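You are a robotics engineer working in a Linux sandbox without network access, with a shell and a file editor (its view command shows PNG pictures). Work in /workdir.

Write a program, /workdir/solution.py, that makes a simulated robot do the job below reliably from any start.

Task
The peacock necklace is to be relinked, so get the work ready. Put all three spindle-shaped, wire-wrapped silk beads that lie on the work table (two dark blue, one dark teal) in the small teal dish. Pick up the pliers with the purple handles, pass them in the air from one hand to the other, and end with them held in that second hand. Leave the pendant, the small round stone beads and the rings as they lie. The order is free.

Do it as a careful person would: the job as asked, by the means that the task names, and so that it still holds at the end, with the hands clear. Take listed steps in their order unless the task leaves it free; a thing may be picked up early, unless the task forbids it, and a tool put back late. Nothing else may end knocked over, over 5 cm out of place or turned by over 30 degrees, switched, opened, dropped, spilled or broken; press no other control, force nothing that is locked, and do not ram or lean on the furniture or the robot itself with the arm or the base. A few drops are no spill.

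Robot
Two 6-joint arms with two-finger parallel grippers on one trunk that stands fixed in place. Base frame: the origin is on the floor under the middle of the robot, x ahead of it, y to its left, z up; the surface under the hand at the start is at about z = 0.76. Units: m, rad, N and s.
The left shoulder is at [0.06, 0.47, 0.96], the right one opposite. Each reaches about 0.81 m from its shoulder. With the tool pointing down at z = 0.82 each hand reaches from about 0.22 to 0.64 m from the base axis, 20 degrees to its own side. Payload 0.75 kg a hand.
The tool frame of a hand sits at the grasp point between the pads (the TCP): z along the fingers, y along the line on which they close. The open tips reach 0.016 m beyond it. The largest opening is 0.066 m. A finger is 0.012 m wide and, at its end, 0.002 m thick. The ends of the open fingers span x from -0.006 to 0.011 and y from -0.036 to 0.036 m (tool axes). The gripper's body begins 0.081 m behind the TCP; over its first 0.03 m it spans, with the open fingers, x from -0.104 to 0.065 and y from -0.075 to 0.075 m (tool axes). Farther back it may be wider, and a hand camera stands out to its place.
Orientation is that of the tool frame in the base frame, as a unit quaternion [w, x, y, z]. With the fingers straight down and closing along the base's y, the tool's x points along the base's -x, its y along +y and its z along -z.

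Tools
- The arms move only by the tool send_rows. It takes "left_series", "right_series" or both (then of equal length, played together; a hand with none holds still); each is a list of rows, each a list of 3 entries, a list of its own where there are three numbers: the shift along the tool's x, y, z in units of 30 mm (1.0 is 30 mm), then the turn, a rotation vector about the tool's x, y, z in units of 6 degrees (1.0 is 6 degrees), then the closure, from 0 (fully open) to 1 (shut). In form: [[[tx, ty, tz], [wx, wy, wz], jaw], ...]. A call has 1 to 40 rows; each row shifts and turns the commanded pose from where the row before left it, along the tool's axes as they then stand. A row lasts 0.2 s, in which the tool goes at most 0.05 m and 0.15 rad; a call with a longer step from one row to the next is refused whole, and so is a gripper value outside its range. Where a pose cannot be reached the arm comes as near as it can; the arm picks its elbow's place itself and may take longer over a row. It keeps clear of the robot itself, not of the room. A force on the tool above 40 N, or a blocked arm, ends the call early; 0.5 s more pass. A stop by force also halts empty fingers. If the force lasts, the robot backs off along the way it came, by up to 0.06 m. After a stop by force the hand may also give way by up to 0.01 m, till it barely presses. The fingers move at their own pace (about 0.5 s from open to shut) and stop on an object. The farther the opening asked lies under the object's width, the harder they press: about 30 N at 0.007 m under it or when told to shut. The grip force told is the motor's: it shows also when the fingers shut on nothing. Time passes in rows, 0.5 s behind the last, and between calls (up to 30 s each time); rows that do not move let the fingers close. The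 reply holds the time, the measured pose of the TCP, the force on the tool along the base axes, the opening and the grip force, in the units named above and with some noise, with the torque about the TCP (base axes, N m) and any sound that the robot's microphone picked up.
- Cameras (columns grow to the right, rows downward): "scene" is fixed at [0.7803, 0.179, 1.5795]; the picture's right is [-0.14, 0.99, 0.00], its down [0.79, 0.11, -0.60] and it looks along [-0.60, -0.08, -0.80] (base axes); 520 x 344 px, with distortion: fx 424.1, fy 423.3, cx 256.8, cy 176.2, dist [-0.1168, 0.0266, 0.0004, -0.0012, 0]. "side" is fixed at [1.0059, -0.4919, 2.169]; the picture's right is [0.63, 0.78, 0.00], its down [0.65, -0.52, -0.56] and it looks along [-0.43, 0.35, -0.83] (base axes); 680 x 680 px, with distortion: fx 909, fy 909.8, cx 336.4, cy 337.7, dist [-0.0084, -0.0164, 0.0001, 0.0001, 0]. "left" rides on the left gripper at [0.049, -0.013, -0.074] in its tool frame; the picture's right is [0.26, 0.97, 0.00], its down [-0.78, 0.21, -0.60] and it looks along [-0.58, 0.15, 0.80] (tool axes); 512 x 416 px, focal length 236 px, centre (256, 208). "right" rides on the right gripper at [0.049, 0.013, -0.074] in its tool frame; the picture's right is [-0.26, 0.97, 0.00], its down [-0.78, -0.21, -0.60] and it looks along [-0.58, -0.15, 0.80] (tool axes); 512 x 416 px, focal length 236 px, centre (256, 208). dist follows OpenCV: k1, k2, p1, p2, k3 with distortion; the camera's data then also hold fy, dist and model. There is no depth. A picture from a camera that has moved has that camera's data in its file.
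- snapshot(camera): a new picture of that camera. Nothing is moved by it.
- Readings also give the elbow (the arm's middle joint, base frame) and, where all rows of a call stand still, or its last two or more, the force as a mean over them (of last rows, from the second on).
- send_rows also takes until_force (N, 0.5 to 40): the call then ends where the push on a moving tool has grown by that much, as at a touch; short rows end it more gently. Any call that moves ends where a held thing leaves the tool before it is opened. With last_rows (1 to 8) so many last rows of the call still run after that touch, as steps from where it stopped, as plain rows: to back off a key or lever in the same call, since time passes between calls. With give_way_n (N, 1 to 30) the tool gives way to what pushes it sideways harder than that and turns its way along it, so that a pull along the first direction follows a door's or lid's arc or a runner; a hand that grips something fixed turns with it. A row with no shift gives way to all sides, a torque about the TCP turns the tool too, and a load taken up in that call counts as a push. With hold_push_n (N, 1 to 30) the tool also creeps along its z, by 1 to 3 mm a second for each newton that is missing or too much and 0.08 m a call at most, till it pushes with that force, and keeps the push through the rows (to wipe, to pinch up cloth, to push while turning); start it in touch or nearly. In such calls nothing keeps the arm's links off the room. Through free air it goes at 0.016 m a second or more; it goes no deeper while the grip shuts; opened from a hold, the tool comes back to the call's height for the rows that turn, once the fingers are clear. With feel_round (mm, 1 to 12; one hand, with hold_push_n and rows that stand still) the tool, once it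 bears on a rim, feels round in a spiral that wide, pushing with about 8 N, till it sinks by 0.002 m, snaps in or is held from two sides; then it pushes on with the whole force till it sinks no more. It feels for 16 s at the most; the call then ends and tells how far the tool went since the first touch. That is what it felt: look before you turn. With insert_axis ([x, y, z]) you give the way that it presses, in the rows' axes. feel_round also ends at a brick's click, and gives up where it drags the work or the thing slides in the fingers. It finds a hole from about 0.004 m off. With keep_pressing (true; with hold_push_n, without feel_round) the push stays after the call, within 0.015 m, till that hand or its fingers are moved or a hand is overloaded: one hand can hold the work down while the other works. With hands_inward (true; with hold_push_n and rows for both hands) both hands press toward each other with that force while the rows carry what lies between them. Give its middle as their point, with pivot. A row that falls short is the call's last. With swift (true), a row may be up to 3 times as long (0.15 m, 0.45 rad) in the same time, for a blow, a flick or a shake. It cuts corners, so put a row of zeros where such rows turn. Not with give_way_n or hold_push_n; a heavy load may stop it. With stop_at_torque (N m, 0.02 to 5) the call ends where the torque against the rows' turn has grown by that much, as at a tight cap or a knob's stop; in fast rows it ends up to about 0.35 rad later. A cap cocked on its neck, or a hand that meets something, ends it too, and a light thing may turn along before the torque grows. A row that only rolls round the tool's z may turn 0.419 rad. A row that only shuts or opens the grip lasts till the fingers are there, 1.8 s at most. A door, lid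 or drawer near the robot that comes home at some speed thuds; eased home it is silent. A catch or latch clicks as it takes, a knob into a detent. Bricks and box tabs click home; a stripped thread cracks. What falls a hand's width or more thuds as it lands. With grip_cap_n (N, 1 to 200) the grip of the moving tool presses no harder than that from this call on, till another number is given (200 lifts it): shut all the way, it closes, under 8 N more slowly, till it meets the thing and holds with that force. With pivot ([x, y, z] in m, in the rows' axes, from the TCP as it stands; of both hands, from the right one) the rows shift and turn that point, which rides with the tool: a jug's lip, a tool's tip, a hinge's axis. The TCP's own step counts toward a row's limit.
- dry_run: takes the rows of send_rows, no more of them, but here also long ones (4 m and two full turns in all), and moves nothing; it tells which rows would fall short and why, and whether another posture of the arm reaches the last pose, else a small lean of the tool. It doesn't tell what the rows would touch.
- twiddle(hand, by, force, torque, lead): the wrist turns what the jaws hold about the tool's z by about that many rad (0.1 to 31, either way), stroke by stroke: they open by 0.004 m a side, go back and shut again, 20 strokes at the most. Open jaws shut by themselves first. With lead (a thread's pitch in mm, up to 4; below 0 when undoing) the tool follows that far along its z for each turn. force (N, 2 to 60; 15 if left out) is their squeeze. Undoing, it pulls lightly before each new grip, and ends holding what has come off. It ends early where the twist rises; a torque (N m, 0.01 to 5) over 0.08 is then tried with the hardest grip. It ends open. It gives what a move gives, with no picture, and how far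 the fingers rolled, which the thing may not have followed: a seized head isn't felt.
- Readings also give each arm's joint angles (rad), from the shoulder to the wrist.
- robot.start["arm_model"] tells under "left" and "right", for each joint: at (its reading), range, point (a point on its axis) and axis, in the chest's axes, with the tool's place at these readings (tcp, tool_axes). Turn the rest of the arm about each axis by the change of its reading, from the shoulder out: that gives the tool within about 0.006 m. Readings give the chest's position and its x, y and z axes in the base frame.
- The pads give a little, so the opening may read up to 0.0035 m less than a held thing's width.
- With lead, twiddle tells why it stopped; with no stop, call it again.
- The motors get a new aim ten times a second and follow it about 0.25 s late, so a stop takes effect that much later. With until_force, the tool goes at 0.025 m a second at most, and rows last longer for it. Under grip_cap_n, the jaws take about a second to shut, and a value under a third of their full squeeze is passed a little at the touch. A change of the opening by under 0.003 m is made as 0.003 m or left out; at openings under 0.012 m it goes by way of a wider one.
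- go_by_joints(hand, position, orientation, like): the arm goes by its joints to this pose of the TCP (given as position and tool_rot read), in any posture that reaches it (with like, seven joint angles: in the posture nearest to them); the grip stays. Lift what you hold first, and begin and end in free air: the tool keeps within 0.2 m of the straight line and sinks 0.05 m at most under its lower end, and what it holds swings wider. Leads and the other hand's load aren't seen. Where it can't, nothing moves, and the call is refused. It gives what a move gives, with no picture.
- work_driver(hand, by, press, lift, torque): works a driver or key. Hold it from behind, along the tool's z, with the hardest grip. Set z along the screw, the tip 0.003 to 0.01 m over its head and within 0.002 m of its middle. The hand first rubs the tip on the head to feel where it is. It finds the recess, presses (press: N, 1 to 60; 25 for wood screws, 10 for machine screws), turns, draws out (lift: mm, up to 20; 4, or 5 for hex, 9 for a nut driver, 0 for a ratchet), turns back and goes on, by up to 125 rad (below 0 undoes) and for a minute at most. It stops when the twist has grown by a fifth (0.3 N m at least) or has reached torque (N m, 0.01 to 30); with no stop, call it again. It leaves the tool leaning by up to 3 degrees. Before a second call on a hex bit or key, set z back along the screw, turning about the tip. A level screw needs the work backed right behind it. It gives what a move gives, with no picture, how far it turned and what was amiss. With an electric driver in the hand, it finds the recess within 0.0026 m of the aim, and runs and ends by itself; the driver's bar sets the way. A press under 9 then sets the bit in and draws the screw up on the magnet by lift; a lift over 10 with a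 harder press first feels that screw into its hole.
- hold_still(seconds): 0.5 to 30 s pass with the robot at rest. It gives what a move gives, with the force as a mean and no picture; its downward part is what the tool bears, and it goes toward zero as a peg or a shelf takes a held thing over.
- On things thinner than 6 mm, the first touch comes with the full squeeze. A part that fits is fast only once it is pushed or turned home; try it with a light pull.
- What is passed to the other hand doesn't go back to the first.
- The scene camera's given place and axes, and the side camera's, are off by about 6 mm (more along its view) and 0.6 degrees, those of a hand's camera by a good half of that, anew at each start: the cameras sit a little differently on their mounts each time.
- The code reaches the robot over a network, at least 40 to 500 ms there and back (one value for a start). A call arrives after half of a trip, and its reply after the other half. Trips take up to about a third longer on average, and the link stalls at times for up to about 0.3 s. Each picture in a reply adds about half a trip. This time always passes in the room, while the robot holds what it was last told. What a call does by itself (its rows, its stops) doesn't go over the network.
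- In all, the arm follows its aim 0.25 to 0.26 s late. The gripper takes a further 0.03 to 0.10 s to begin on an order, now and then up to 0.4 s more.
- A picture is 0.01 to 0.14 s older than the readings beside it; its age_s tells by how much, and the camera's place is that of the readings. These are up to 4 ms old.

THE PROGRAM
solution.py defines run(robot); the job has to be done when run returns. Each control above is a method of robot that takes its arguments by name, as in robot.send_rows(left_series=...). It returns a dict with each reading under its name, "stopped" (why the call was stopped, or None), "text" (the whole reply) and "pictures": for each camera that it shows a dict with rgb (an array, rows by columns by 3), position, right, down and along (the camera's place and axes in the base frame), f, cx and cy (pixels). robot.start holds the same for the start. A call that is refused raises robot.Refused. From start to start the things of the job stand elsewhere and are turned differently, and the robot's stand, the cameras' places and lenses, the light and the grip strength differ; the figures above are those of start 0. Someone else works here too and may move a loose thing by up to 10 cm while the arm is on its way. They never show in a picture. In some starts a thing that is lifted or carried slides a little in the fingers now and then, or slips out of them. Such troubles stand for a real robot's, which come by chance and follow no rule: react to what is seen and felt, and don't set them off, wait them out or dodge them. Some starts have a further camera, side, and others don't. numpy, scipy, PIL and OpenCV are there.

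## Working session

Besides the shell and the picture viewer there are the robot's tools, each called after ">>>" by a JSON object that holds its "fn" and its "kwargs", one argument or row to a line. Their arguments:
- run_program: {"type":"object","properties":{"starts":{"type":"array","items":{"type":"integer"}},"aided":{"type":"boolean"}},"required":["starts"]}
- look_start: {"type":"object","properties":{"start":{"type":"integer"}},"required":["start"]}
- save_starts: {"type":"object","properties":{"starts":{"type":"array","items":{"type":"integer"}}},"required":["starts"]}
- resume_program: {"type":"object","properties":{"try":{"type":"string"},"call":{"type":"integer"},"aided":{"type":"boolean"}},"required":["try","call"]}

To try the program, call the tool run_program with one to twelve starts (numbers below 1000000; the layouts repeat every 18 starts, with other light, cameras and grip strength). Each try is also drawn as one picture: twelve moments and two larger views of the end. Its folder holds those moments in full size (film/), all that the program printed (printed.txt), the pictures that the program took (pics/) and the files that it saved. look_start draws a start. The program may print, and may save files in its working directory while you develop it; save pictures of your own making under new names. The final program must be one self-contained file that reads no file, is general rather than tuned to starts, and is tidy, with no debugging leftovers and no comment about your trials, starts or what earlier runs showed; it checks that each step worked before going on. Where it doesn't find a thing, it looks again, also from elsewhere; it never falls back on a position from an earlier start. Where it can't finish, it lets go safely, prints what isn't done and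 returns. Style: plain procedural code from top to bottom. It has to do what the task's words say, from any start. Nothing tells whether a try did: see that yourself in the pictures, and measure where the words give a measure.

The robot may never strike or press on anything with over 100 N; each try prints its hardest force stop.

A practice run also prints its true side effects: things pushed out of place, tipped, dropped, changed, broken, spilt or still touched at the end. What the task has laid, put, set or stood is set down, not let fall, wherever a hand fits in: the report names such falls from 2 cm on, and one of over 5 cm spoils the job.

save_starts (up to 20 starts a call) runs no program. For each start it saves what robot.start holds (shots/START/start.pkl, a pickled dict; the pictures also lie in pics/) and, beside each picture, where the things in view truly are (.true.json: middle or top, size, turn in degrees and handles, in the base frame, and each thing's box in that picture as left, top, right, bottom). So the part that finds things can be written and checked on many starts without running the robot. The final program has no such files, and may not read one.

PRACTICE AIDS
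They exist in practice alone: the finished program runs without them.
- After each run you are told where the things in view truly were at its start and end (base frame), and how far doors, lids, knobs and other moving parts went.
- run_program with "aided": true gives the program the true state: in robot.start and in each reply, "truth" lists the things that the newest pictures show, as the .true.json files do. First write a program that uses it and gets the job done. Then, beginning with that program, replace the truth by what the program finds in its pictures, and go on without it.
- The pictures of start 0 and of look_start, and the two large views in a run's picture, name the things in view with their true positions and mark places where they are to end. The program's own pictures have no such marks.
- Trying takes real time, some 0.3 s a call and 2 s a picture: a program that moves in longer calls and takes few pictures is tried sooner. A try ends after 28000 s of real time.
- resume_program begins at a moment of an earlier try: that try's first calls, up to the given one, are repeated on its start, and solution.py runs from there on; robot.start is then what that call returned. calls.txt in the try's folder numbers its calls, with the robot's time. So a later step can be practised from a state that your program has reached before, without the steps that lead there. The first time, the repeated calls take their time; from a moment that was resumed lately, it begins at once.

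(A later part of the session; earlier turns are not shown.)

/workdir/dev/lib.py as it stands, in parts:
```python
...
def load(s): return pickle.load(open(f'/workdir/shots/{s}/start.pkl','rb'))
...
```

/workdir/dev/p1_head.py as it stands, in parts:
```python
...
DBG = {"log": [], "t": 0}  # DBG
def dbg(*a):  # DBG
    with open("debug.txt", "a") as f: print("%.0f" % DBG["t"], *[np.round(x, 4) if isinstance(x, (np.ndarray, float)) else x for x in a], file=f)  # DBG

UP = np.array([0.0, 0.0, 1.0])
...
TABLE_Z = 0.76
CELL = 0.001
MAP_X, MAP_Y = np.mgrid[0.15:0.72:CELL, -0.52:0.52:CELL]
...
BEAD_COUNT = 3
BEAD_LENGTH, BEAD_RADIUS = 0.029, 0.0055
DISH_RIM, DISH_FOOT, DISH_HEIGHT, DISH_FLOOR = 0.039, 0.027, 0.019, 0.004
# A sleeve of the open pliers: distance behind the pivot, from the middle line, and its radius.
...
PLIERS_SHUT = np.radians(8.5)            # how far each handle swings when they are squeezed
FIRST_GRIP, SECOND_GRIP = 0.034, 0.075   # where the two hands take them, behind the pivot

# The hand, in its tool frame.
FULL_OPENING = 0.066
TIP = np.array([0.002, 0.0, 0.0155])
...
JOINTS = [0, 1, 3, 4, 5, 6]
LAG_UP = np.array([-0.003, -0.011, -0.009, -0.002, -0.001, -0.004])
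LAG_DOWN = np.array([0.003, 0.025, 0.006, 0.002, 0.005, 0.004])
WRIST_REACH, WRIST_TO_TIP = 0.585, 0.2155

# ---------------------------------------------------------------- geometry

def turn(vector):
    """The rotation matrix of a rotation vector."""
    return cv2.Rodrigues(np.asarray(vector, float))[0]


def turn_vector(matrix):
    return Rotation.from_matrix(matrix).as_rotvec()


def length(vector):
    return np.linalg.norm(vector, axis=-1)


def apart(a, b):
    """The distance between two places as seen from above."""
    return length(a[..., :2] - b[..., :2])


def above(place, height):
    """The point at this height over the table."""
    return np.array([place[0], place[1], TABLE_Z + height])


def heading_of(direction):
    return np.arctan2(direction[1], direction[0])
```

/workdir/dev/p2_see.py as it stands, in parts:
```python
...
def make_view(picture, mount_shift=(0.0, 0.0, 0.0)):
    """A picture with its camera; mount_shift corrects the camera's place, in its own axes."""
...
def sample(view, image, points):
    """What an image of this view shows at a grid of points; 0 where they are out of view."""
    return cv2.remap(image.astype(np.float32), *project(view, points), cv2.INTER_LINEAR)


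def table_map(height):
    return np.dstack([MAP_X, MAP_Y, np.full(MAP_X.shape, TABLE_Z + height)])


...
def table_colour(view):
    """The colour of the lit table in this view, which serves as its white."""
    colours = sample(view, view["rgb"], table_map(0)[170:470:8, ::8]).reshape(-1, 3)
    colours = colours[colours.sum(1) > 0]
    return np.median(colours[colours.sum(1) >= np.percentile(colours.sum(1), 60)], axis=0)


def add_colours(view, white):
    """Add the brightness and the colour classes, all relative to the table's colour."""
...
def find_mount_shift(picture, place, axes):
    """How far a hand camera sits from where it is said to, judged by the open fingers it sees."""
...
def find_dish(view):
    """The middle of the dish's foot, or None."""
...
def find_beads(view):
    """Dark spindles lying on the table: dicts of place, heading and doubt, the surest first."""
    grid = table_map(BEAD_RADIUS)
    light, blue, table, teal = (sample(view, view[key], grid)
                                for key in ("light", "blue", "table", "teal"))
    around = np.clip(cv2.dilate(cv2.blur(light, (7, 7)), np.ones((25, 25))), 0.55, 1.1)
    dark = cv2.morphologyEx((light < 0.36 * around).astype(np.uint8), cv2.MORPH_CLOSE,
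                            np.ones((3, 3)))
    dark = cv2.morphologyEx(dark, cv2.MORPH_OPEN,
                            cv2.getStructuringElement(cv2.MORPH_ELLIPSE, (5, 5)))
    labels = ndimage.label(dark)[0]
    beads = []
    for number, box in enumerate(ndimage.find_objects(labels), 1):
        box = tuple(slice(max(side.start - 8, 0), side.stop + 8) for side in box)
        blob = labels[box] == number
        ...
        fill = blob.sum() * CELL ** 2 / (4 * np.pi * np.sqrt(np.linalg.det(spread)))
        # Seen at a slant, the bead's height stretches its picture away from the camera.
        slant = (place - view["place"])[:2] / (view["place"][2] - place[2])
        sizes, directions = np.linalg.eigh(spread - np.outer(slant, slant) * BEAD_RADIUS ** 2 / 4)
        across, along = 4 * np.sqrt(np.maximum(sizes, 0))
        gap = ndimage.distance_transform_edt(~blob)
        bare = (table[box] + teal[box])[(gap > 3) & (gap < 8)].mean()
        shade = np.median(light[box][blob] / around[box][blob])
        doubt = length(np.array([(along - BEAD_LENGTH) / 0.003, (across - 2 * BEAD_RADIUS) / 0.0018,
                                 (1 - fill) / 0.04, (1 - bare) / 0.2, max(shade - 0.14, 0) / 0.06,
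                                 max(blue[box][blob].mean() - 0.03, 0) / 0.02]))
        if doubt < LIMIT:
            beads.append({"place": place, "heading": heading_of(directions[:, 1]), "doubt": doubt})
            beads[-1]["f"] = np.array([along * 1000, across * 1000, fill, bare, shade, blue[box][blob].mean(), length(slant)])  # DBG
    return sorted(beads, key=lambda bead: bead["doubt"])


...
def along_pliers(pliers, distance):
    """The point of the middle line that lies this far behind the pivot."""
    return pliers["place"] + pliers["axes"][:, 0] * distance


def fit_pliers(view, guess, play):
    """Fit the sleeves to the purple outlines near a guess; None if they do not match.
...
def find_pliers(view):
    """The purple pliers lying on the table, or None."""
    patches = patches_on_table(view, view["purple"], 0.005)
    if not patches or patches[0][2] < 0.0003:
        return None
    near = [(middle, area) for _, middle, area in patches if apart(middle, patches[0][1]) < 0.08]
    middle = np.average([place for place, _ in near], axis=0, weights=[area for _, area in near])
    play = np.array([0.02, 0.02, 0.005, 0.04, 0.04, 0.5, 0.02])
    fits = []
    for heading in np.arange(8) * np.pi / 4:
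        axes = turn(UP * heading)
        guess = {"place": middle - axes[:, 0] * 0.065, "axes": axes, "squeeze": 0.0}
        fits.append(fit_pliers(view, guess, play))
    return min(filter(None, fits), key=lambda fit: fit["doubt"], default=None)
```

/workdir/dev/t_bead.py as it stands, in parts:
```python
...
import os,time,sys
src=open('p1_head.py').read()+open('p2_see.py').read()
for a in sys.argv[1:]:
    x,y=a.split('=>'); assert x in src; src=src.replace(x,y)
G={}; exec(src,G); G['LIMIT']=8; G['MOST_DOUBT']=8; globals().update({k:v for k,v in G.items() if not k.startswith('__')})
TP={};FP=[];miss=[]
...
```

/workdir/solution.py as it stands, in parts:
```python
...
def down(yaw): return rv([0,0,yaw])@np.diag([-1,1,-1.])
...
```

```bash
cd /workdir/dev; python3 - <<'E'
s=open('p2_see.py').read()
s=s.replace('0.36 * around','0.46 * around').replace('/ 0.0018,','/ 0.0022,').replace('max(shade - 0.14, 0) / 0.06','max(shade - 0.24, 0) / 0.06').replace('mean() - 0.03, 0) / 0.02','mean() - 0.045, 0) / 0.02').replace('LIMIT','MOST_DOUBT')
s=s.replace('''    return min(filter(None, fits), key=lambda fit: fit["doubt"], default=None)''','''    return min((fit for fit in fits if fit and fit["doubt"] < 0.75),
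               key=lambda fit: fit["doubt"], default=None)''')
open('p2_see.py','w').write(s)
s=open('p1_head.py').read()
s=s.replace('DISH_RIM, DISH_FOOT','MOST_DOUBT = 4.0                         # how unlike a bead a dark patch may look\nDISH_RIM, DISH_FOOT',1)
s=s.replace('''

# ---------------------------------------------------------------- geometry''','''MOST_LEAN = np.radians(36)


class Setback(Exception):
    """A step did not work."""


# ---------------------------------------------------------------- geometry''')
open('p1_head.py','w').write(s)
E
cat > p3_move.py <<'E'
# ---------------------------------------------------------------- the arms

def make_arm(start, name):
    """All that is known of one arm: its build, its camera, its readings and its present aim."""
    model, picture = start["arm_model"][name], start["pictures"][name]
    chest, chest_axes = np.array(start["chest position"]), np.array(start["chest axes"])
    joint_axes = np.array(model["axis"])[JOINTS] @ chest_axes
    joint_points = chest + np.array(model["point"])[JOINTS] @ chest_axes
    tool_axes = Rotation.from_matrix((np.array(model["tool_axes"]) @ chest_axes).T).as_matrix()
    arm = {"name": name, "side": np.sign(joint_points[1, 1]), "shoulder": joint_points[1],
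           "joint_axes": joint_axes / length(joint_axes)[:, None], "joint_points": joint_points,
           "model_joints": np.array(model["at"])[JOINTS], "model_axes": tool_axes,
           "model_place": chest + np.array(model["tcp"]) @ chest_axes + tool_axes @ TIP,
           "limits": np.array(model["range"])[JOINTS].T + [[0.06], [-0.06]],
           "height_error": 0.0, "opening": FULL_OPENING, "white": table_colour(make_view(picture))}
    read(arm, start)
    arm["aim"] = arm["joints"]
    arm["mount_shift"] = find_mount_shift(picture, arm["place"], arm["axes"])
    return arm


def forward(arm, joints):
    """The hand's place and axes at these joint angles, and their Jacobian."""
    rotation, shift, axes, points = np.eye(3), -UP * arm["height_error"], [], []
    for axis, point, angle in zip(arm["joint_axes"], arm["joint_points"],
                                  joints - arm["model_joints"]):
        axes.append(rotation @ axis)
        points.append(rotation @ point + shift)
        rotation = rotation @ turn(axis * angle)
        shift = points[-1] - rotation @ point
    place = rotation @ arm["model_place"] + shift
    jacobian = np.hstack([np.cross(axes, place - np.array(points)), axes]).T
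    return place, rotation @ arm["model_axes"], jacobian


def inverse(arm, place, axes, joints):
    """The joint angles for a pose that lie nearest to the given ones."""
    for _ in range(80):
        now_place, now_axes, jacobian = forward(arm, joints)
        error = np.r_[place - now_place, turn_vector(axes @ now_axes.T)]
        if length(error) < 1e-4:
            return joints
        step = np.linalg.lstsq(jacobian, error, rcond=1e-3)[0]
        joints = joints + step * min(1, 0.3 / length(step))
    raise Setback(f"the {arm['name']} hand cannot reach {np.round(place, 3)}")


def posture(arm, place, axes):
    """The joint angles for a pose, with the wrist bent downward and all within their limits."""
    joints = inverse(arm, place, axes, arm["model_joints"])
    if np.sin(joints[4]) < 0:
        joints = joints * [1, 1, 1, 1, -1, 1] + [0, 0, 0, np.pi, 0, np.pi]
    return np.clip((joints + np.pi) % (2 * np.pi) - np.pi, *arm["limits"])


def lean_needed(arm, place):
    """How far the fingers have to lean outward for the arm to reach a place."""
    out, rise = apart(place, arm["shoulder"]), place[2] - arm["shoulder"][2]
    leans = np.radians(np.arange(90))
    reach = np.hypot(out - WRIST_TO_TIP * np.sin(leans), rise + WRIST_TO_TIP * np.cos(leans))
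    return leans[reach <= WRIST_REACH].min(initial=np.pi / 2)


def pointing_down(arm, place, heading=None):
    """Tool axes with the fingers as near to upright as the reach allows.

    heading is the way that the hand's camera faces, by default away from the shoulder.
    """
    outward = heading_of(place - arm["shoulder"])
    lean = turn(np.array([np.sin(outward), -np.cos(outward), 0]) * lean_needed(arm, place))
    return lean @ turn(UP * (outward if heading is None else heading)) @ np.diag([-1.0, 1, -1])


def read(arm, reply):
    name = arm["name"]
    arm["axes"] = Rotation.from_quat(np.roll(reply[name + "_tool_rot"], -1)).as_matrix()
    arm["place"] = reply[name + "_position"] + arm["axes"] @ TIP - UP * arm["height_error"]
    arm["joints"] = inverse(arm, arm["place"], arm["axes"],
                            np.array(reply[name + "_joint angles"])[JOINTS])
    arm["width"] = reply[name + "_width"]


def send(robot, arm, aims, **options):
    """Lead an arm's aim through a list of joint angles, one row each."""
    closure = 1 - arm["opening"] / FULL_OPENING
    for first in range(0, len(aims), 40):
        part = [arm["aim"], *aims[first:first + 40]]
        poses = [forward(arm, aim)[:2] for aim in part]
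        rows = []
        for (place, axes), (next_place, next_axes) in zip(poses, poses[1:]):
            shift = axes.T @ (next_place - next_axes @ TIP - place) + TIP
            rows.append([(shift / 0.03).tolist(),
                         (np.degrees(turn_vector(axes.T @ next_axes)) / 6).tolist(), closure])
        try:
            reply = robot.send_rows(**{arm["name"] + "_series": rows}, **options)
        except robot.Refused as refusal:
            raise Setback(f"a move was refused: {refusal}")
        arm["aim"] = part[-1]
        read(arm, reply)
        DBG["t"] = reply["time_s"]; DBG["n"] = DBG.get("n", 0) + 1  # DBG
        dbg("  #%d" % DBG["n"], arm["name"], len(rows), arm["place"], "lag", np.round((arm["joints"] - arm["aim"]) * 1000).astype(int), "F", reply[arm["name"] + "_wrist_force"], "w", reply["left_width"], reply["right_width"], reply[arm["name"] + "_grip_force"], *reply["text"].split("chest axes")[1].split("\n")[1:])  # DBG
        if reply["stopped"]:
            way = np.vstack([np.linspace(a, b, 20) for a, b in zip(part, part[1:])])
            arm["aim"] = way[length(way - arm["joints"]).argmin()]
            raise Setback(reply["stopped"])


def move(robot, arm, place, axes, speed=1.0):
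    """Go straight to a pose, easing in and out, and aim ahead by what friction will hold back."""
    start, goal = arm["joints"], posture(arm, place, axes)
    count = 2 + int(max(length(place - arm["place"]) / 0.022,
                        length(goal - start) / 0.075) / speed)
    joints, lag, aims = start, start - arm["aim"], []
    for share in (1 - np.cos(np.linspace(0, np.pi, count + 1)[1:])) / 2:
        between = forward(arm, start + share * (goal - start))[1]
        change = inverse(arm, arm["place"] + share * (place - arm["place"]), between, joints) - joints
        lag += (np.where(change > 0, LAG_UP, LAG_DOWN) - lag) * np.minimum(abs(change) / 0.003, 0.8)
        joints = joints + change
        aims.append(joints - lag)
    send(robot, arm, aims + aims[-1:])
    dbg("     err", np.round((arm["place"] - place) * 1000, 1), np.round(np.degrees(turn_vector(arm["axes"] @ axes.T)), 1))  # DBG


def move_exactly(robot, arm, place, axes, speed=1.0):
    for _ in range(3):
        move(robot, arm, place, axes, speed)
        if length(arm["place"] - place) < 0.0025:
            break


def nudge(robot, arm, shift):
    """Shift the aim a little, whatever the hand does."""
    place, axes, _ = forward(arm, arm["aim"])
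    send(robot, arm, [inverse(arm, place + shift, axes, arm["aim"])] * 2)


def set_fingers(robot, arm, opening, **options):
    arm["opening"] = opening
    send(robot, arm, [arm["aim"]] * 3, **options)


def tip_drop(axes, opening):
    """How far the lowest corner of the fingertips lies under the hand's place."""
    return abs(axes[2, 0]) * 0.005 + abs(axes[2, 1]) * (opening / 2 + 0.002)


def lower(robot, arm, height):
    """Sink in small steps to a height over the table; True if a light touch ends it earlier."""
    held_back = 0.0
    while arm["place"][2] > TABLE_Z + height + 0.001:
        before = arm["place"][2]
        nudge(robot, arm, -UP * 0.0025)
        held_back = max(0.0, held_back + 0.002 - (before - arm["place"][2]))
        if held_back > 0.0028:
            nudge(robot, arm, UP * (held_back + 0.001))
            return True
    return False


def rise(robot, arm, height, speed=1.0):
    """Go straight up to at least this height over the table."""
    place = above(arm["place"], height)
    if place[2] > arm["place"][2] + 0.01:
        wrist = place - arm["axes"][:, 2] * WRIST_TO_TIP - arm["shoulder"]
        place -= wrist * max(0, 1 - (WRIST_REACH + 0.005) / length(wrist))
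        move(robot, arm, place, arm["axes"], speed)


def park(robot, arm):
    """Take a hand up and out to its own side."""
    place = above([0.33, 0.42 * arm["side"]], 0.24)
    if length(arm["place"] - place) > 0.03:
        rise(robot, arm, 0.1)
        move(robot, arm, place, pointing_down(arm, place))


def look(robot, arm):
    """A new view from a hand's camera."""
    picture = robot.snapshot(camera=arm["name"])["pictures"][arm["name"]]
    view = make_view(picture, arm["mount_shift"])
    view["place"] -= UP * arm["height_error"]
    DBG["log"].append({"t": DBG["t"], "cam": arm["name"], "picture": picture, "arm": dict(arm), "by": __import__("sys")._getframe(1).f_code.co_name}); dbg("look", len(DBG["log"]) - 1)  # DBG
    return add_colours(view, arm["white"])


E
cat > p4_task.py <<'E'
# ---------------------------------------------------------------- searching

def note_things(known, view):
    """Add what a view shows to what is known; the newest sighting of a thing counts."""
    for key, found in (("dish", find_dish(view)), ("pliers", find_pliers(view))):
        if found is not None:
            known[key] = found
    beads = loose_beads(known, view)
    known["beads"] = beads + [old for old in known["beads"]
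                              if all(apart(old["place"], new["place"]) > 0.03 for new in beads)]
    known["beads"].sort(key=lambda bead: bead["doubt"])
    dbg("known", known["dish"], known["pliers"] and (known["pliers"]["place"].round(3), known["pliers"]["doubt"].round(2)), [(b["place"][:2].round(3), b["doubt"].round(1)) for b in known["beads"]])  # DBG


def loose_beads(known, view):
    """The beads in a view, without those in the dish and without the pliers' dark jaws."""
    beads = find_beads(view)
    if known["dish"] is not None:
        beads = [bead for bead in beads if apart(bead["place"], known["dish"]) > DISH_FOOT + 0.003]
    if known["pliers"] is not None:
        beads = [bead for bead in beads if apart(bead["place"], known["pliers"]["place"]) > 0.018]
    return beads


def survey(known, pictures):
    """Forget where things were and find them anew in the fixed cameras' pictures."""
    known.update(dish=None, pliers=None, beads=[], bare=np.zeros(MAP_X.shape, bool))
    for camera in ("scene", "side"):
        if camera in pictures:
            view = make_view(pictures[camera])
            note_things(known, add_colours(view, table_colour(view)))
            known["bare"] |= sample(view, view["table"], table_map(0)) > 0.5
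            DBG["log"].append({"t": DBG["t"], "cam": camera, "picture": pictures[camera], "by": "survey"})  # DBG


def search(robot, arms, known, satisfied):
    """Look with the fixed cameras, then with the hands from several places, until satisfied."""
    for arm in arms:
        park(robot, arm)
    survey(known, {camera: robot.snapshot(camera=camera)["pictures"][camera]
                   for camera in ("scene", "side") if camera in robot.start["pictures"]})
    for arm in arms:
        for x, y in ((0.27, 0.3), (0.25, 0.08), (0.33, 0.0), (0.42, 0.08), (0.42, 0.3)):
            if satisfied():
                break
            place = above([x, y * arm["side"]], 0.17)
            move(robot, arm, place, pointing_down(arm, place, 0.0))
            note_things(known, look(robot, arm))
        park(robot, arm)
    return satisfied()


def clear_spot(known, xs, ys):
    """The place within these bounds that has the most bare table around it."""
    room = ndimage.distance_transform_edt(ndimage.binary_closing(known["bare"], iterations=2)) * CELL
    grid = table_map(0)
    if known["dish"] is not None:
        room = np.minimum(room, apart(grid, known["dish"]) - DISH_RIM)
    inside = (MAP_X >= xs[0]) & (MAP_X <= xs[1]) & (MAP_Y >= ys[0]) & (MAP_Y <= ys[1])
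    return grid[inside][room[inside].argmax()]


# ---------------------------------------------------------------- gripping and letting go

def grip_from_table(robot, arm, place, axes, openings, widths, force):
    """Straddle a thing, feel for the table at each opening, and grip; widths is what it may measure."""
    arm["opening"] = openings[0]
    move_exactly(robot, arm, above(place, 0.021 + tip_drop(axes, openings[0])), axes)
    move(robot, arm, above(place, 0.008 + tip_drop(axes, openings[0])), axes, speed=0.3)
    for opening in openings:
        if opening != arm["opening"]:
            set_fingers(robot, arm, opening)
        if not lower(robot, arm, -0.018):
            raise Setback("the fingertips did not meet the table")
    felt = arm["place"][2] - tip_drop(arm["axes"], openings[-1]) - TABLE_Z
    set_fingers(robot, arm, 0.0, grip_cap_n=force)
    dbg("felt", felt, "width", arm["width"], "off", arm["axes"].T @ (place - arm["place"]))  # DBG
    check_hold(arm, widths)
    arm["height_error"] += felt
    arm["place"] -= UP * felt
    rise(robot, arm, 0.04, speed=0.3)
    check_hold(arm, widths)


def check_hold(arm, widths):
    if not widths[0] < arm["width"] < widths[1]:
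        raise Setback(f"the {arm['name']} hand has no proper hold (opening {arm['width']} m)")


def set_down(robot, arm, spot):
    """Lower what a hand holds onto the table, let go and rise."""
    axes = pointing_down(arm, above(spot, 0.06))
    rise(robot, arm, 0.04)
    move(robot, arm, above(spot, max(0.04, arm["place"][2] - TABLE_Z - 0.04)), axes)
    move(robot, arm, above(spot, 0.015), axes, speed=0.4)
    lower(robot, arm, -0.005)
    set_fingers(robot, arm, min(arm["width"] + 0.016, FULL_OPENING))
    rise(robot, arm, 0.1)


def recover(robot, arm, known):
    """After a setback: set down what a hand still holds, and leave it open and clear of the table."""
    for _ in range(3):
        try:
            set_fingers(robot, arm, arm["opening"])
            if arm["opening"] == 0 and arm["width"] > 0.002:
                if arm["place"][2] > TABLE_Z + 0.02:
                    set_down(robot, arm, clear_spot(known, (0.3, 0.45),
                                                    sorted([0.03 * arm["side"], 0.3 * arm["side"]])))
                else:
                    set_fingers(robot, arm, min(arm["width"] + 0.016, FULL_OPENING))
            rise(robot, arm, 0.12)
            set_fingers(robot, arm, FULL_OPENING)
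            return
        except Setback as setback:
            print("While backing off:", setback)


# ---------------------------------------------------------------- the beads

def pick_up_bead(robot, arm, known, bead):
    """Close in on a bead, looking again at each stop, and lift it."""
    def facing(heading):
        easiest = -0.2 * arm["side"]
        return easiest + (heading - easiest + np.pi / 2) % np.pi - np.pi / 2

    rise(robot, arm, 0.08)
    arm["opening"] = FULL_OPENING
    heading = facing(bead["heading"])
    for height in (0.09, 0.032, 0.032, 0.032):
        axes = pointing_down(arm, above(bead["place"], height + 0.01), heading)
        move(robot, arm, above(bead["place"], height + tip_drop(axes, FULL_OPENING)), axes)
        view = look(robot, arm)
        note_things(known, view)
        seen = min(loose_beads(known, view), default=None,
                   key=lambda other: apart(other["place"], bead["place"]))
        if seen is None or apart(seen["place"], bead["place"]) > 0.045:
            raise Setback("no bead lies where one was expected")
        dbg("bead", seen["place"], np.degrees(seen["heading"]), seen["doubt"], seen["f"])  # DBG
        known["beads"] = [other for other in known["beads"]
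                          if apart(other["place"], seen["place"]) > 0.005]
        swing = (seen["heading"] - heading + np.pi / 2) % np.pi - np.pi / 2
        heading, bead = heading + swing, seen
        if height < 0.05 and apart(bead["place"], arm["place"]) < 0.012 and abs(swing) < 0.2:
            break
    else:
        raise Setback("the bead does not stay under the hand")
    axes = pointing_down(arm, above(bead["place"], 0.025), heading)
    grip_from_table(robot, arm, bead["place"], axes, (0.03, 0.018), BEAD_WIDTHS, BEAD_FORCE)


def spot_in_dish(known, axes):
    """The roomiest spot for a bead held like this: its offset from the dish's middle, and if it is free."""
    along = turn(UP * heading_of(axes[:, 0]))[:, 0]
    across = np.cross(UP, along)
    shape = np.array([along * a + across * b for a, b in
                      ((0, 0), (0.012, 0), (-0.012, 0), (0, 0.008), (0, -0.008))])
    offsets = 0.002 * np.mgrid[-7:8, -7:8, :1].reshape(3, -1).T
    offsets = offsets[length(offsets[:, None] + shape).max(axis=1) < DISH_FOOT - 0.007]
    taken = known["in_dish"] if len(known["in_dish"]) else np.zeros((1, 3))
    room = apart(offsets[:, None, None] + shape[:, None], taken).min(axis=(1, 2))
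    best = (room + 0.1 * abs(offsets @ across)).argmax()
    return offsets[best], room[best] > BEAD_RADIUS or not len(known["in_dish"])


def lay_in_dish(robot, arm, known):
    """Carry the held bead low to the dish and set it down there."""
    for _ in range(4):
        place = above(known["dish"], 0.04)
        if lean_needed(arm, place) > MOST_LEAN:
            spot = clear_spot(known, (0.3, 0.4), (-0.05, 0.05))
            set_down(robot, arm, spot)
            raise Setback("the dish is out of this hand's reach; the bead lies ready for the other")
        axes = pointing_down(arm, place)
        move(robot, arm, place, axes, speed=0.8)
        check_hold(arm, BEAD_WIDTHS)
        dish = find_dish(look(robot, arm))
        dbg("dish", dish)  # DBG
        if dish is None:
            view = make_view(robot.snapshot(camera="scene")["pictures"]["scene"])
            note_things(known, add_colours(view, table_colour(view)))
            continue
        known["dish"] = dish
        if apart(dish, place) < 0.025:
            break
    else:
        raise Setback("the dish is not where it was expected")
    offset, free = spot_in_dish(known, axes)
    axes = pointing_down(arm, above(dish + offset, 0.03))
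    height = DISH_FLOOR + (0.001 if free else 0.008) + 0.008 * abs(axes[2, 0])
    dbg("spot", offset, free, height)  # DBG
    move_exactly(robot, arm, above(dish + offset, 0.033), axes)
    move(robot, arm, above(dish + offset, height + 0.005), axes, speed=0.3)
    lower(robot, arm, height)
    set_fingers(robot, arm, arm["width"] + 0.008)
    rise(robot, arm, 0.04, speed=0.4)


def count_in_dish(robot, arm, known):
    """Look into the dish; note which of its spots are taken, and tell how many beads that makes."""
    place = above(known["dish"], 0.09)
    place[:2] += (arm["shoulder"] - place)[:2] * max(0, 1 - 0.62 / apart(place, arm["shoulder"]))
    arm["opening"] = FULL_OPENING
    move(robot, arm, place, pointing_down(arm, place))
    view = look(robot, arm)
    note_things(known, view)
    offsets = CELL * np.moveaxis(np.mgrid[-30:31, -30:31, :1][..., 0], 0, -1)
    light = sample(view, view["light"], above(known["dish"], DISH_FLOOR + BEAD_RADIUS) + offsets)
    inside = length(offsets) < 0.03
    known["in_dish"] = offsets[inside & (light < 0.5 * np.percentile(light[inside], 60))]
    sight = view["place"] - known["dish"]
    area = len(known["in_dish"]) * CELL ** 2 * sight[2] / length(sight)
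    dbg("count", area / (np.pi / 2 * BEAD_LENGTH * BEAD_RADIUS), sight[2] / length(sight))  # DBG
    return int(area / (np.pi / 2 * BEAD_LENGTH * BEAD_RADIUS) + 0.8)


def gather_beads(robot, arms, known):
    """Put the beads in the dish; tells how many are seen in it."""
    def at_hand():
        return known["dish"] is not None and bool(known["beads"])

    lifted = count = 0
    for _ in range(18):
        if count == BEAD_COUNT:
            break
        arm = None
        try:
            if not at_hand() and not search(robot, arms, known, at_hand):
                break
            bead = known["beads"].pop(0)
            arm, other = sorted(arms, key=lambda arm: (
                4 * lean_needed(arm, above(bead["place"], 0.025))
                + lean_needed(arm, above(known["dish"], 0.04))
                + 0.1 * apart(bead["place"], arm["shoulder"])))
            dbg("== bead", bead["place"], arm["name"])  # DBG
            park(robot, other)
            pick_up_bead(robot, arm, known, bead)
            lifted += 1
            lay_in_dish(robot, arm, known)
            count = min(count_in_dish(robot, arm, known), lifted, BEAD_COUNT)
        except Setback as setback:
            print("Bead:", setback)
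            dbg("SETBACK", setback)  # DBG
            if arm is not None:
                recover(robot, arm, known)
                note_things(known, look(robot, arm))
    return count


# ---------------------------------------------------------------- the pliers

def pick_up_pliers(robot, arm, known):
    """Take the pliers across both handles, just behind the joint, with the handles toward the camera."""
    rise(robot, arm, 0.08)
    arm["opening"] = FULL_OPENING
    pliers, known["pliers"] = known["pliers"], None
    place = above(along_pliers(pliers, 0.06), 0.11)
    move(robot, arm, place, pointing_down(arm, place, heading_of(-pliers["axes"][:, 0])))
    pliers = find_pliers(look(robot, arm))
    for _ in range(3):
        if pliers is None:
            break
        dbg("pliers", pliers["place"], pliers["doubt"], pliers["f"])  # DBG
        place, heading = along_pliers(pliers, FIRST_GRIP), heading_of(-pliers["axes"][:, 0])
        axes = pointing_down(arm, above(place, 0.045), heading)
        move(robot, arm, above(place, 0.036 + tip_drop(axes, FULL_OPENING)), axes)
        pliers = fit_pliers(look(robot, arm), dict(pliers, place=above(pliers["place"], 0.0045)),
                            np.array([0.01, 0.01, 0.004, 0.04, 0.04, 0.15, 0.02]))
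        if pliers is not None and apart(along_pliers(pliers, FIRST_GRIP), arm["place"]) < 0.012:
            dbg("pliers", pliers["place"], pliers["doubt"], pliers["f"])  # DBG
            place, heading = along_pliers(pliers, FIRST_GRIP), heading_of(-pliers["axes"][:, 0])
            axes = pointing_down(arm, above(place, 0.025), heading)
            grip_from_table(robot, arm, place, axes, (0.06,), PLIERS_WIDTHS, PLIERS_FORCE)
            return
    raise Setback("the pliers are not where they were expected")


def see_held_pliers(robot, arm, grip):
    """How the pliers lie in a hand that took them this far behind the pivot."""
    guess = {"place": arm["place"] - arm["axes"] @ [grip, 0, 0.006], "axes": arm["axes"],
             "squeeze": PLIERS_SHUT}
    pliers = fit_pliers(look(robot, arm), guess, np.array([0.01, 0.005, 0.01, 0.05, 0.3, 0.1, 0.05]))
    if pliers is None:
        raise Setback(f"the {arm['name']} hand's camera does not show the pliers in it")
    dbg("held", arm["axes"].T @ (pliers["place"] - arm["place"]), np.degrees(turn_vector(arm["axes"].T @ pliers["axes"])), np.degrees(pliers["squeeze"]), pliers["doubt"], pliers["f"])  # DBG
    return pliers


def hand_over(robot, giver, taker, spot):
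    """With the hands face to face over a spot, pass the pliers, which hang handles down."""
    across = np.array([0, -giver["side"], 0.0])
    place = above(spot, 0.06) - across * 0.06
    move(robot, giver, place, pointing_down(giver, place), speed=0.7)
    move(robot, giver, above(spot, 0.17), np.array([-UP, np.cross(across, -UP), across]).T, speed=0.7)
    check_hold(giver, PLIERS_WIDTHS)
    pliers = see_held_pliers(robot, giver, FIRST_GRIP)
    pliers["axes"] = pliers["axes"] * [1, -1, -1]
    taker["opening"] = FULL_OPENING
    move(robot, taker, along_pliers(pliers, SECOND_GRIP) + across * 0.13, pliers["axes"])
    for depth in (-0.07, -0.025, 0.013):
        axes = pliers["axes"]
        move_exactly(robot, taker, along_pliers(pliers, SECOND_GRIP) + axes[:, 2] * depth, axes, 0.5)
        pliers = fit_pliers(look(robot, taker), pliers,
                            np.array([0.01, 0.01, 0.006, 0.05, 0.05, 0.12, 0.02]))
        if pliers is None:
            raise Setback("the taking hand does not see the pliers")
        dbg("take", taker["axes"].T @ (along_pliers(pliers, SECOND_GRIP) - taker["place"]), np.degrees(turn_vector(taker["axes"].T @ pliers["axes"])), np.degrees(pliers["squeeze"]), pliers["doubt"], pliers["f"])  # DBG
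    if "side" in robot.start["pictures"]: robot.snapshot(camera="side")  # DBG
    set_fingers(robot, taker, 0.0, grip_cap_n=PLIERS_FORCE)
    check_hold(taker, PLIERS_WIDTHS)
    set_fingers(robot, giver, 0.06)
    move(robot, giver, giver["place"] - giver["axes"][:, 2] * 0.1, giver["axes"], speed=0.6)
    park(robot, giver)
    set_fingers(robot, taker, 0.0)
    check_hold(taker, PLIERS_WIDTHS)
    see_held_pliers(robot, taker, SECOND_GRIP)


def pass_pliers(robot, arms, known):
    """Pick up the pliers and pass them on; tells whether the second hand holds them."""
    for _ in range(4):
        try:
            if not search(robot, arms, known, lambda: known["pliers"] is not None):
                return False
            giver, taker = sorted(arms, key=lambda arm: apart(known["pliers"]["place"], arm["shoulder"]))
            spot = clear_spot(known, (0.36, 0.46), (-0.1, 0.1))
            dbg("== pliers", giver["name"], spot)  # DBG
            pick_up_pliers(robot, giver, known)
            see_held_pliers(robot, giver, FIRST_GRIP)
            hand_over(robot, giver, taker, spot)
            return True
        except Setback as setback:
            print("Pliers:", setback)
            dbg("SETBACK", setback)  # DBG
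            return False  # DBG
            for arm in arms:
                recover(robot, arm, known)
    return False


def run(robot):
    arms = [make_arm(robot.start, name) for name in ("left", "right")]
    known = {"in_dish": np.zeros((0, 3))}
    survey(known, robot.start["pictures"])
    count = gather_beads(robot, arms, known)
    passed = pass_pliers(robot, arms, known)
    if count < BEAD_COUNT:
        print(f"Not done: only {count} of the {BEAD_COUNT} beads were seen in the dish.")
    if not passed:
        print("Not done: the pliers are not held in the second hand.")
    if passed and count == BEAD_COUNT:
        print("Done: the beads are in the dish and the second hand holds the pliers.")
_run = run  # DBG
def run(robot):  # DBG
    np.set_printoptions(suppress=True, linewidth=200, legacy="1.25")  # DBG
    try: _run(robot)  # DBG
    finally: pickle.dump({"start": robot.start, "log": DBG["log"]}, open("log.pkl", "wb"))  # DBG
E
python3 - <<'E'
s=open('/workdir/dev/p1_head.py').read()
s=s.replace('''
# The hand, in its tool frame.''','''# The openings that tell of a good hold, and the force of the grip.
BEAD_WIDTHS, BEAD_FORCE = (0.005, 0.015), 15
PLIERS_WIDTHS, PLIERS_FORCE = (0.018, 0.058), 200

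# The hand, in its tool frame.''')
open('/workdir/dev/p1_head.py','w').write(s)
E
cat > build.sh <<'E'
#!/bin/bash
cd /workdir/dev
if [ "$1" = clean ]; then cat p1_head.py p2_see.py p3_move.py p4_task.py | grep -v '# DBG$' > ../solution.py
else cat p1_head.py p2_see.py p3_move.py p4_task.py > ../solution.py; fi
cat p1_head.py p2_see.py p3_move.py p4_task.py > sol.py
python3 -c "import ast;ast.parse(open('/workdir/solution.py').read())"; wc -l ../solution.py
E
chmod +x build.sh; ./build.sh; cat > t_kin.py <<'E'
from lib import *
from sol import *
d=load(0)
for n in ('left','right'):
    a=make_arm(d,n); across=np.array([0,-a['side'],0.]); R=np.array([-UP,np.cross(across,-UP),across]).T
    for x in (0.36,0.46):
        for y in (-0.2,-0.1,0,0.1,0.23):
            try: print(n,x,y,posture(a,np.array([x,y*a['side'],0.9]),R).round(2))
            except Setback as e: print(e)
E
python3 t_kin.py | head -12
```

```text
871 ../solution.py
left 0.36 -0.2 [ 0.99  1.04  1.08  2.24  0.78 -2.41]
left 0.36 -0.1 [ 0.87  0.82  1.57  2.28  1.02 -2.6 ]
left 0.36 0 [ 0.7   0.68  1.91  2.19  1.22 -2.7 ]
left 0.36 0.1 [ 0.48  0.59  2.14  2.01  1.38 -2.77]
left 0.36 0.23 [ 0.08  0.54  2.28  1.65  1.54 -2.82]
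the left hand cannot reach [ 0.46 -0.2   0.9 ]
left 0.46 -0.1 [ 0.73  1.01  1.15  2.03  0.99 -2.3 ]
left 0.46 0 [ 0.57  0.84  1.52  2.    1.18 -2.45]
left 0.46 0.1 [ 0.37  0.74  1.75  1.87  1.35 -2.52]
left 0.46 0.23 [ 0.06  0.69  1.87  1.62  1.54 -2.57]
right 0.36 -0.2 [ 0.99  1.04  1.08  2.24  0.78 -2.41]
right 0.36 -0.1 [ 0.87  0.82  1.57  2.28  1.02 -2.6 ]
```

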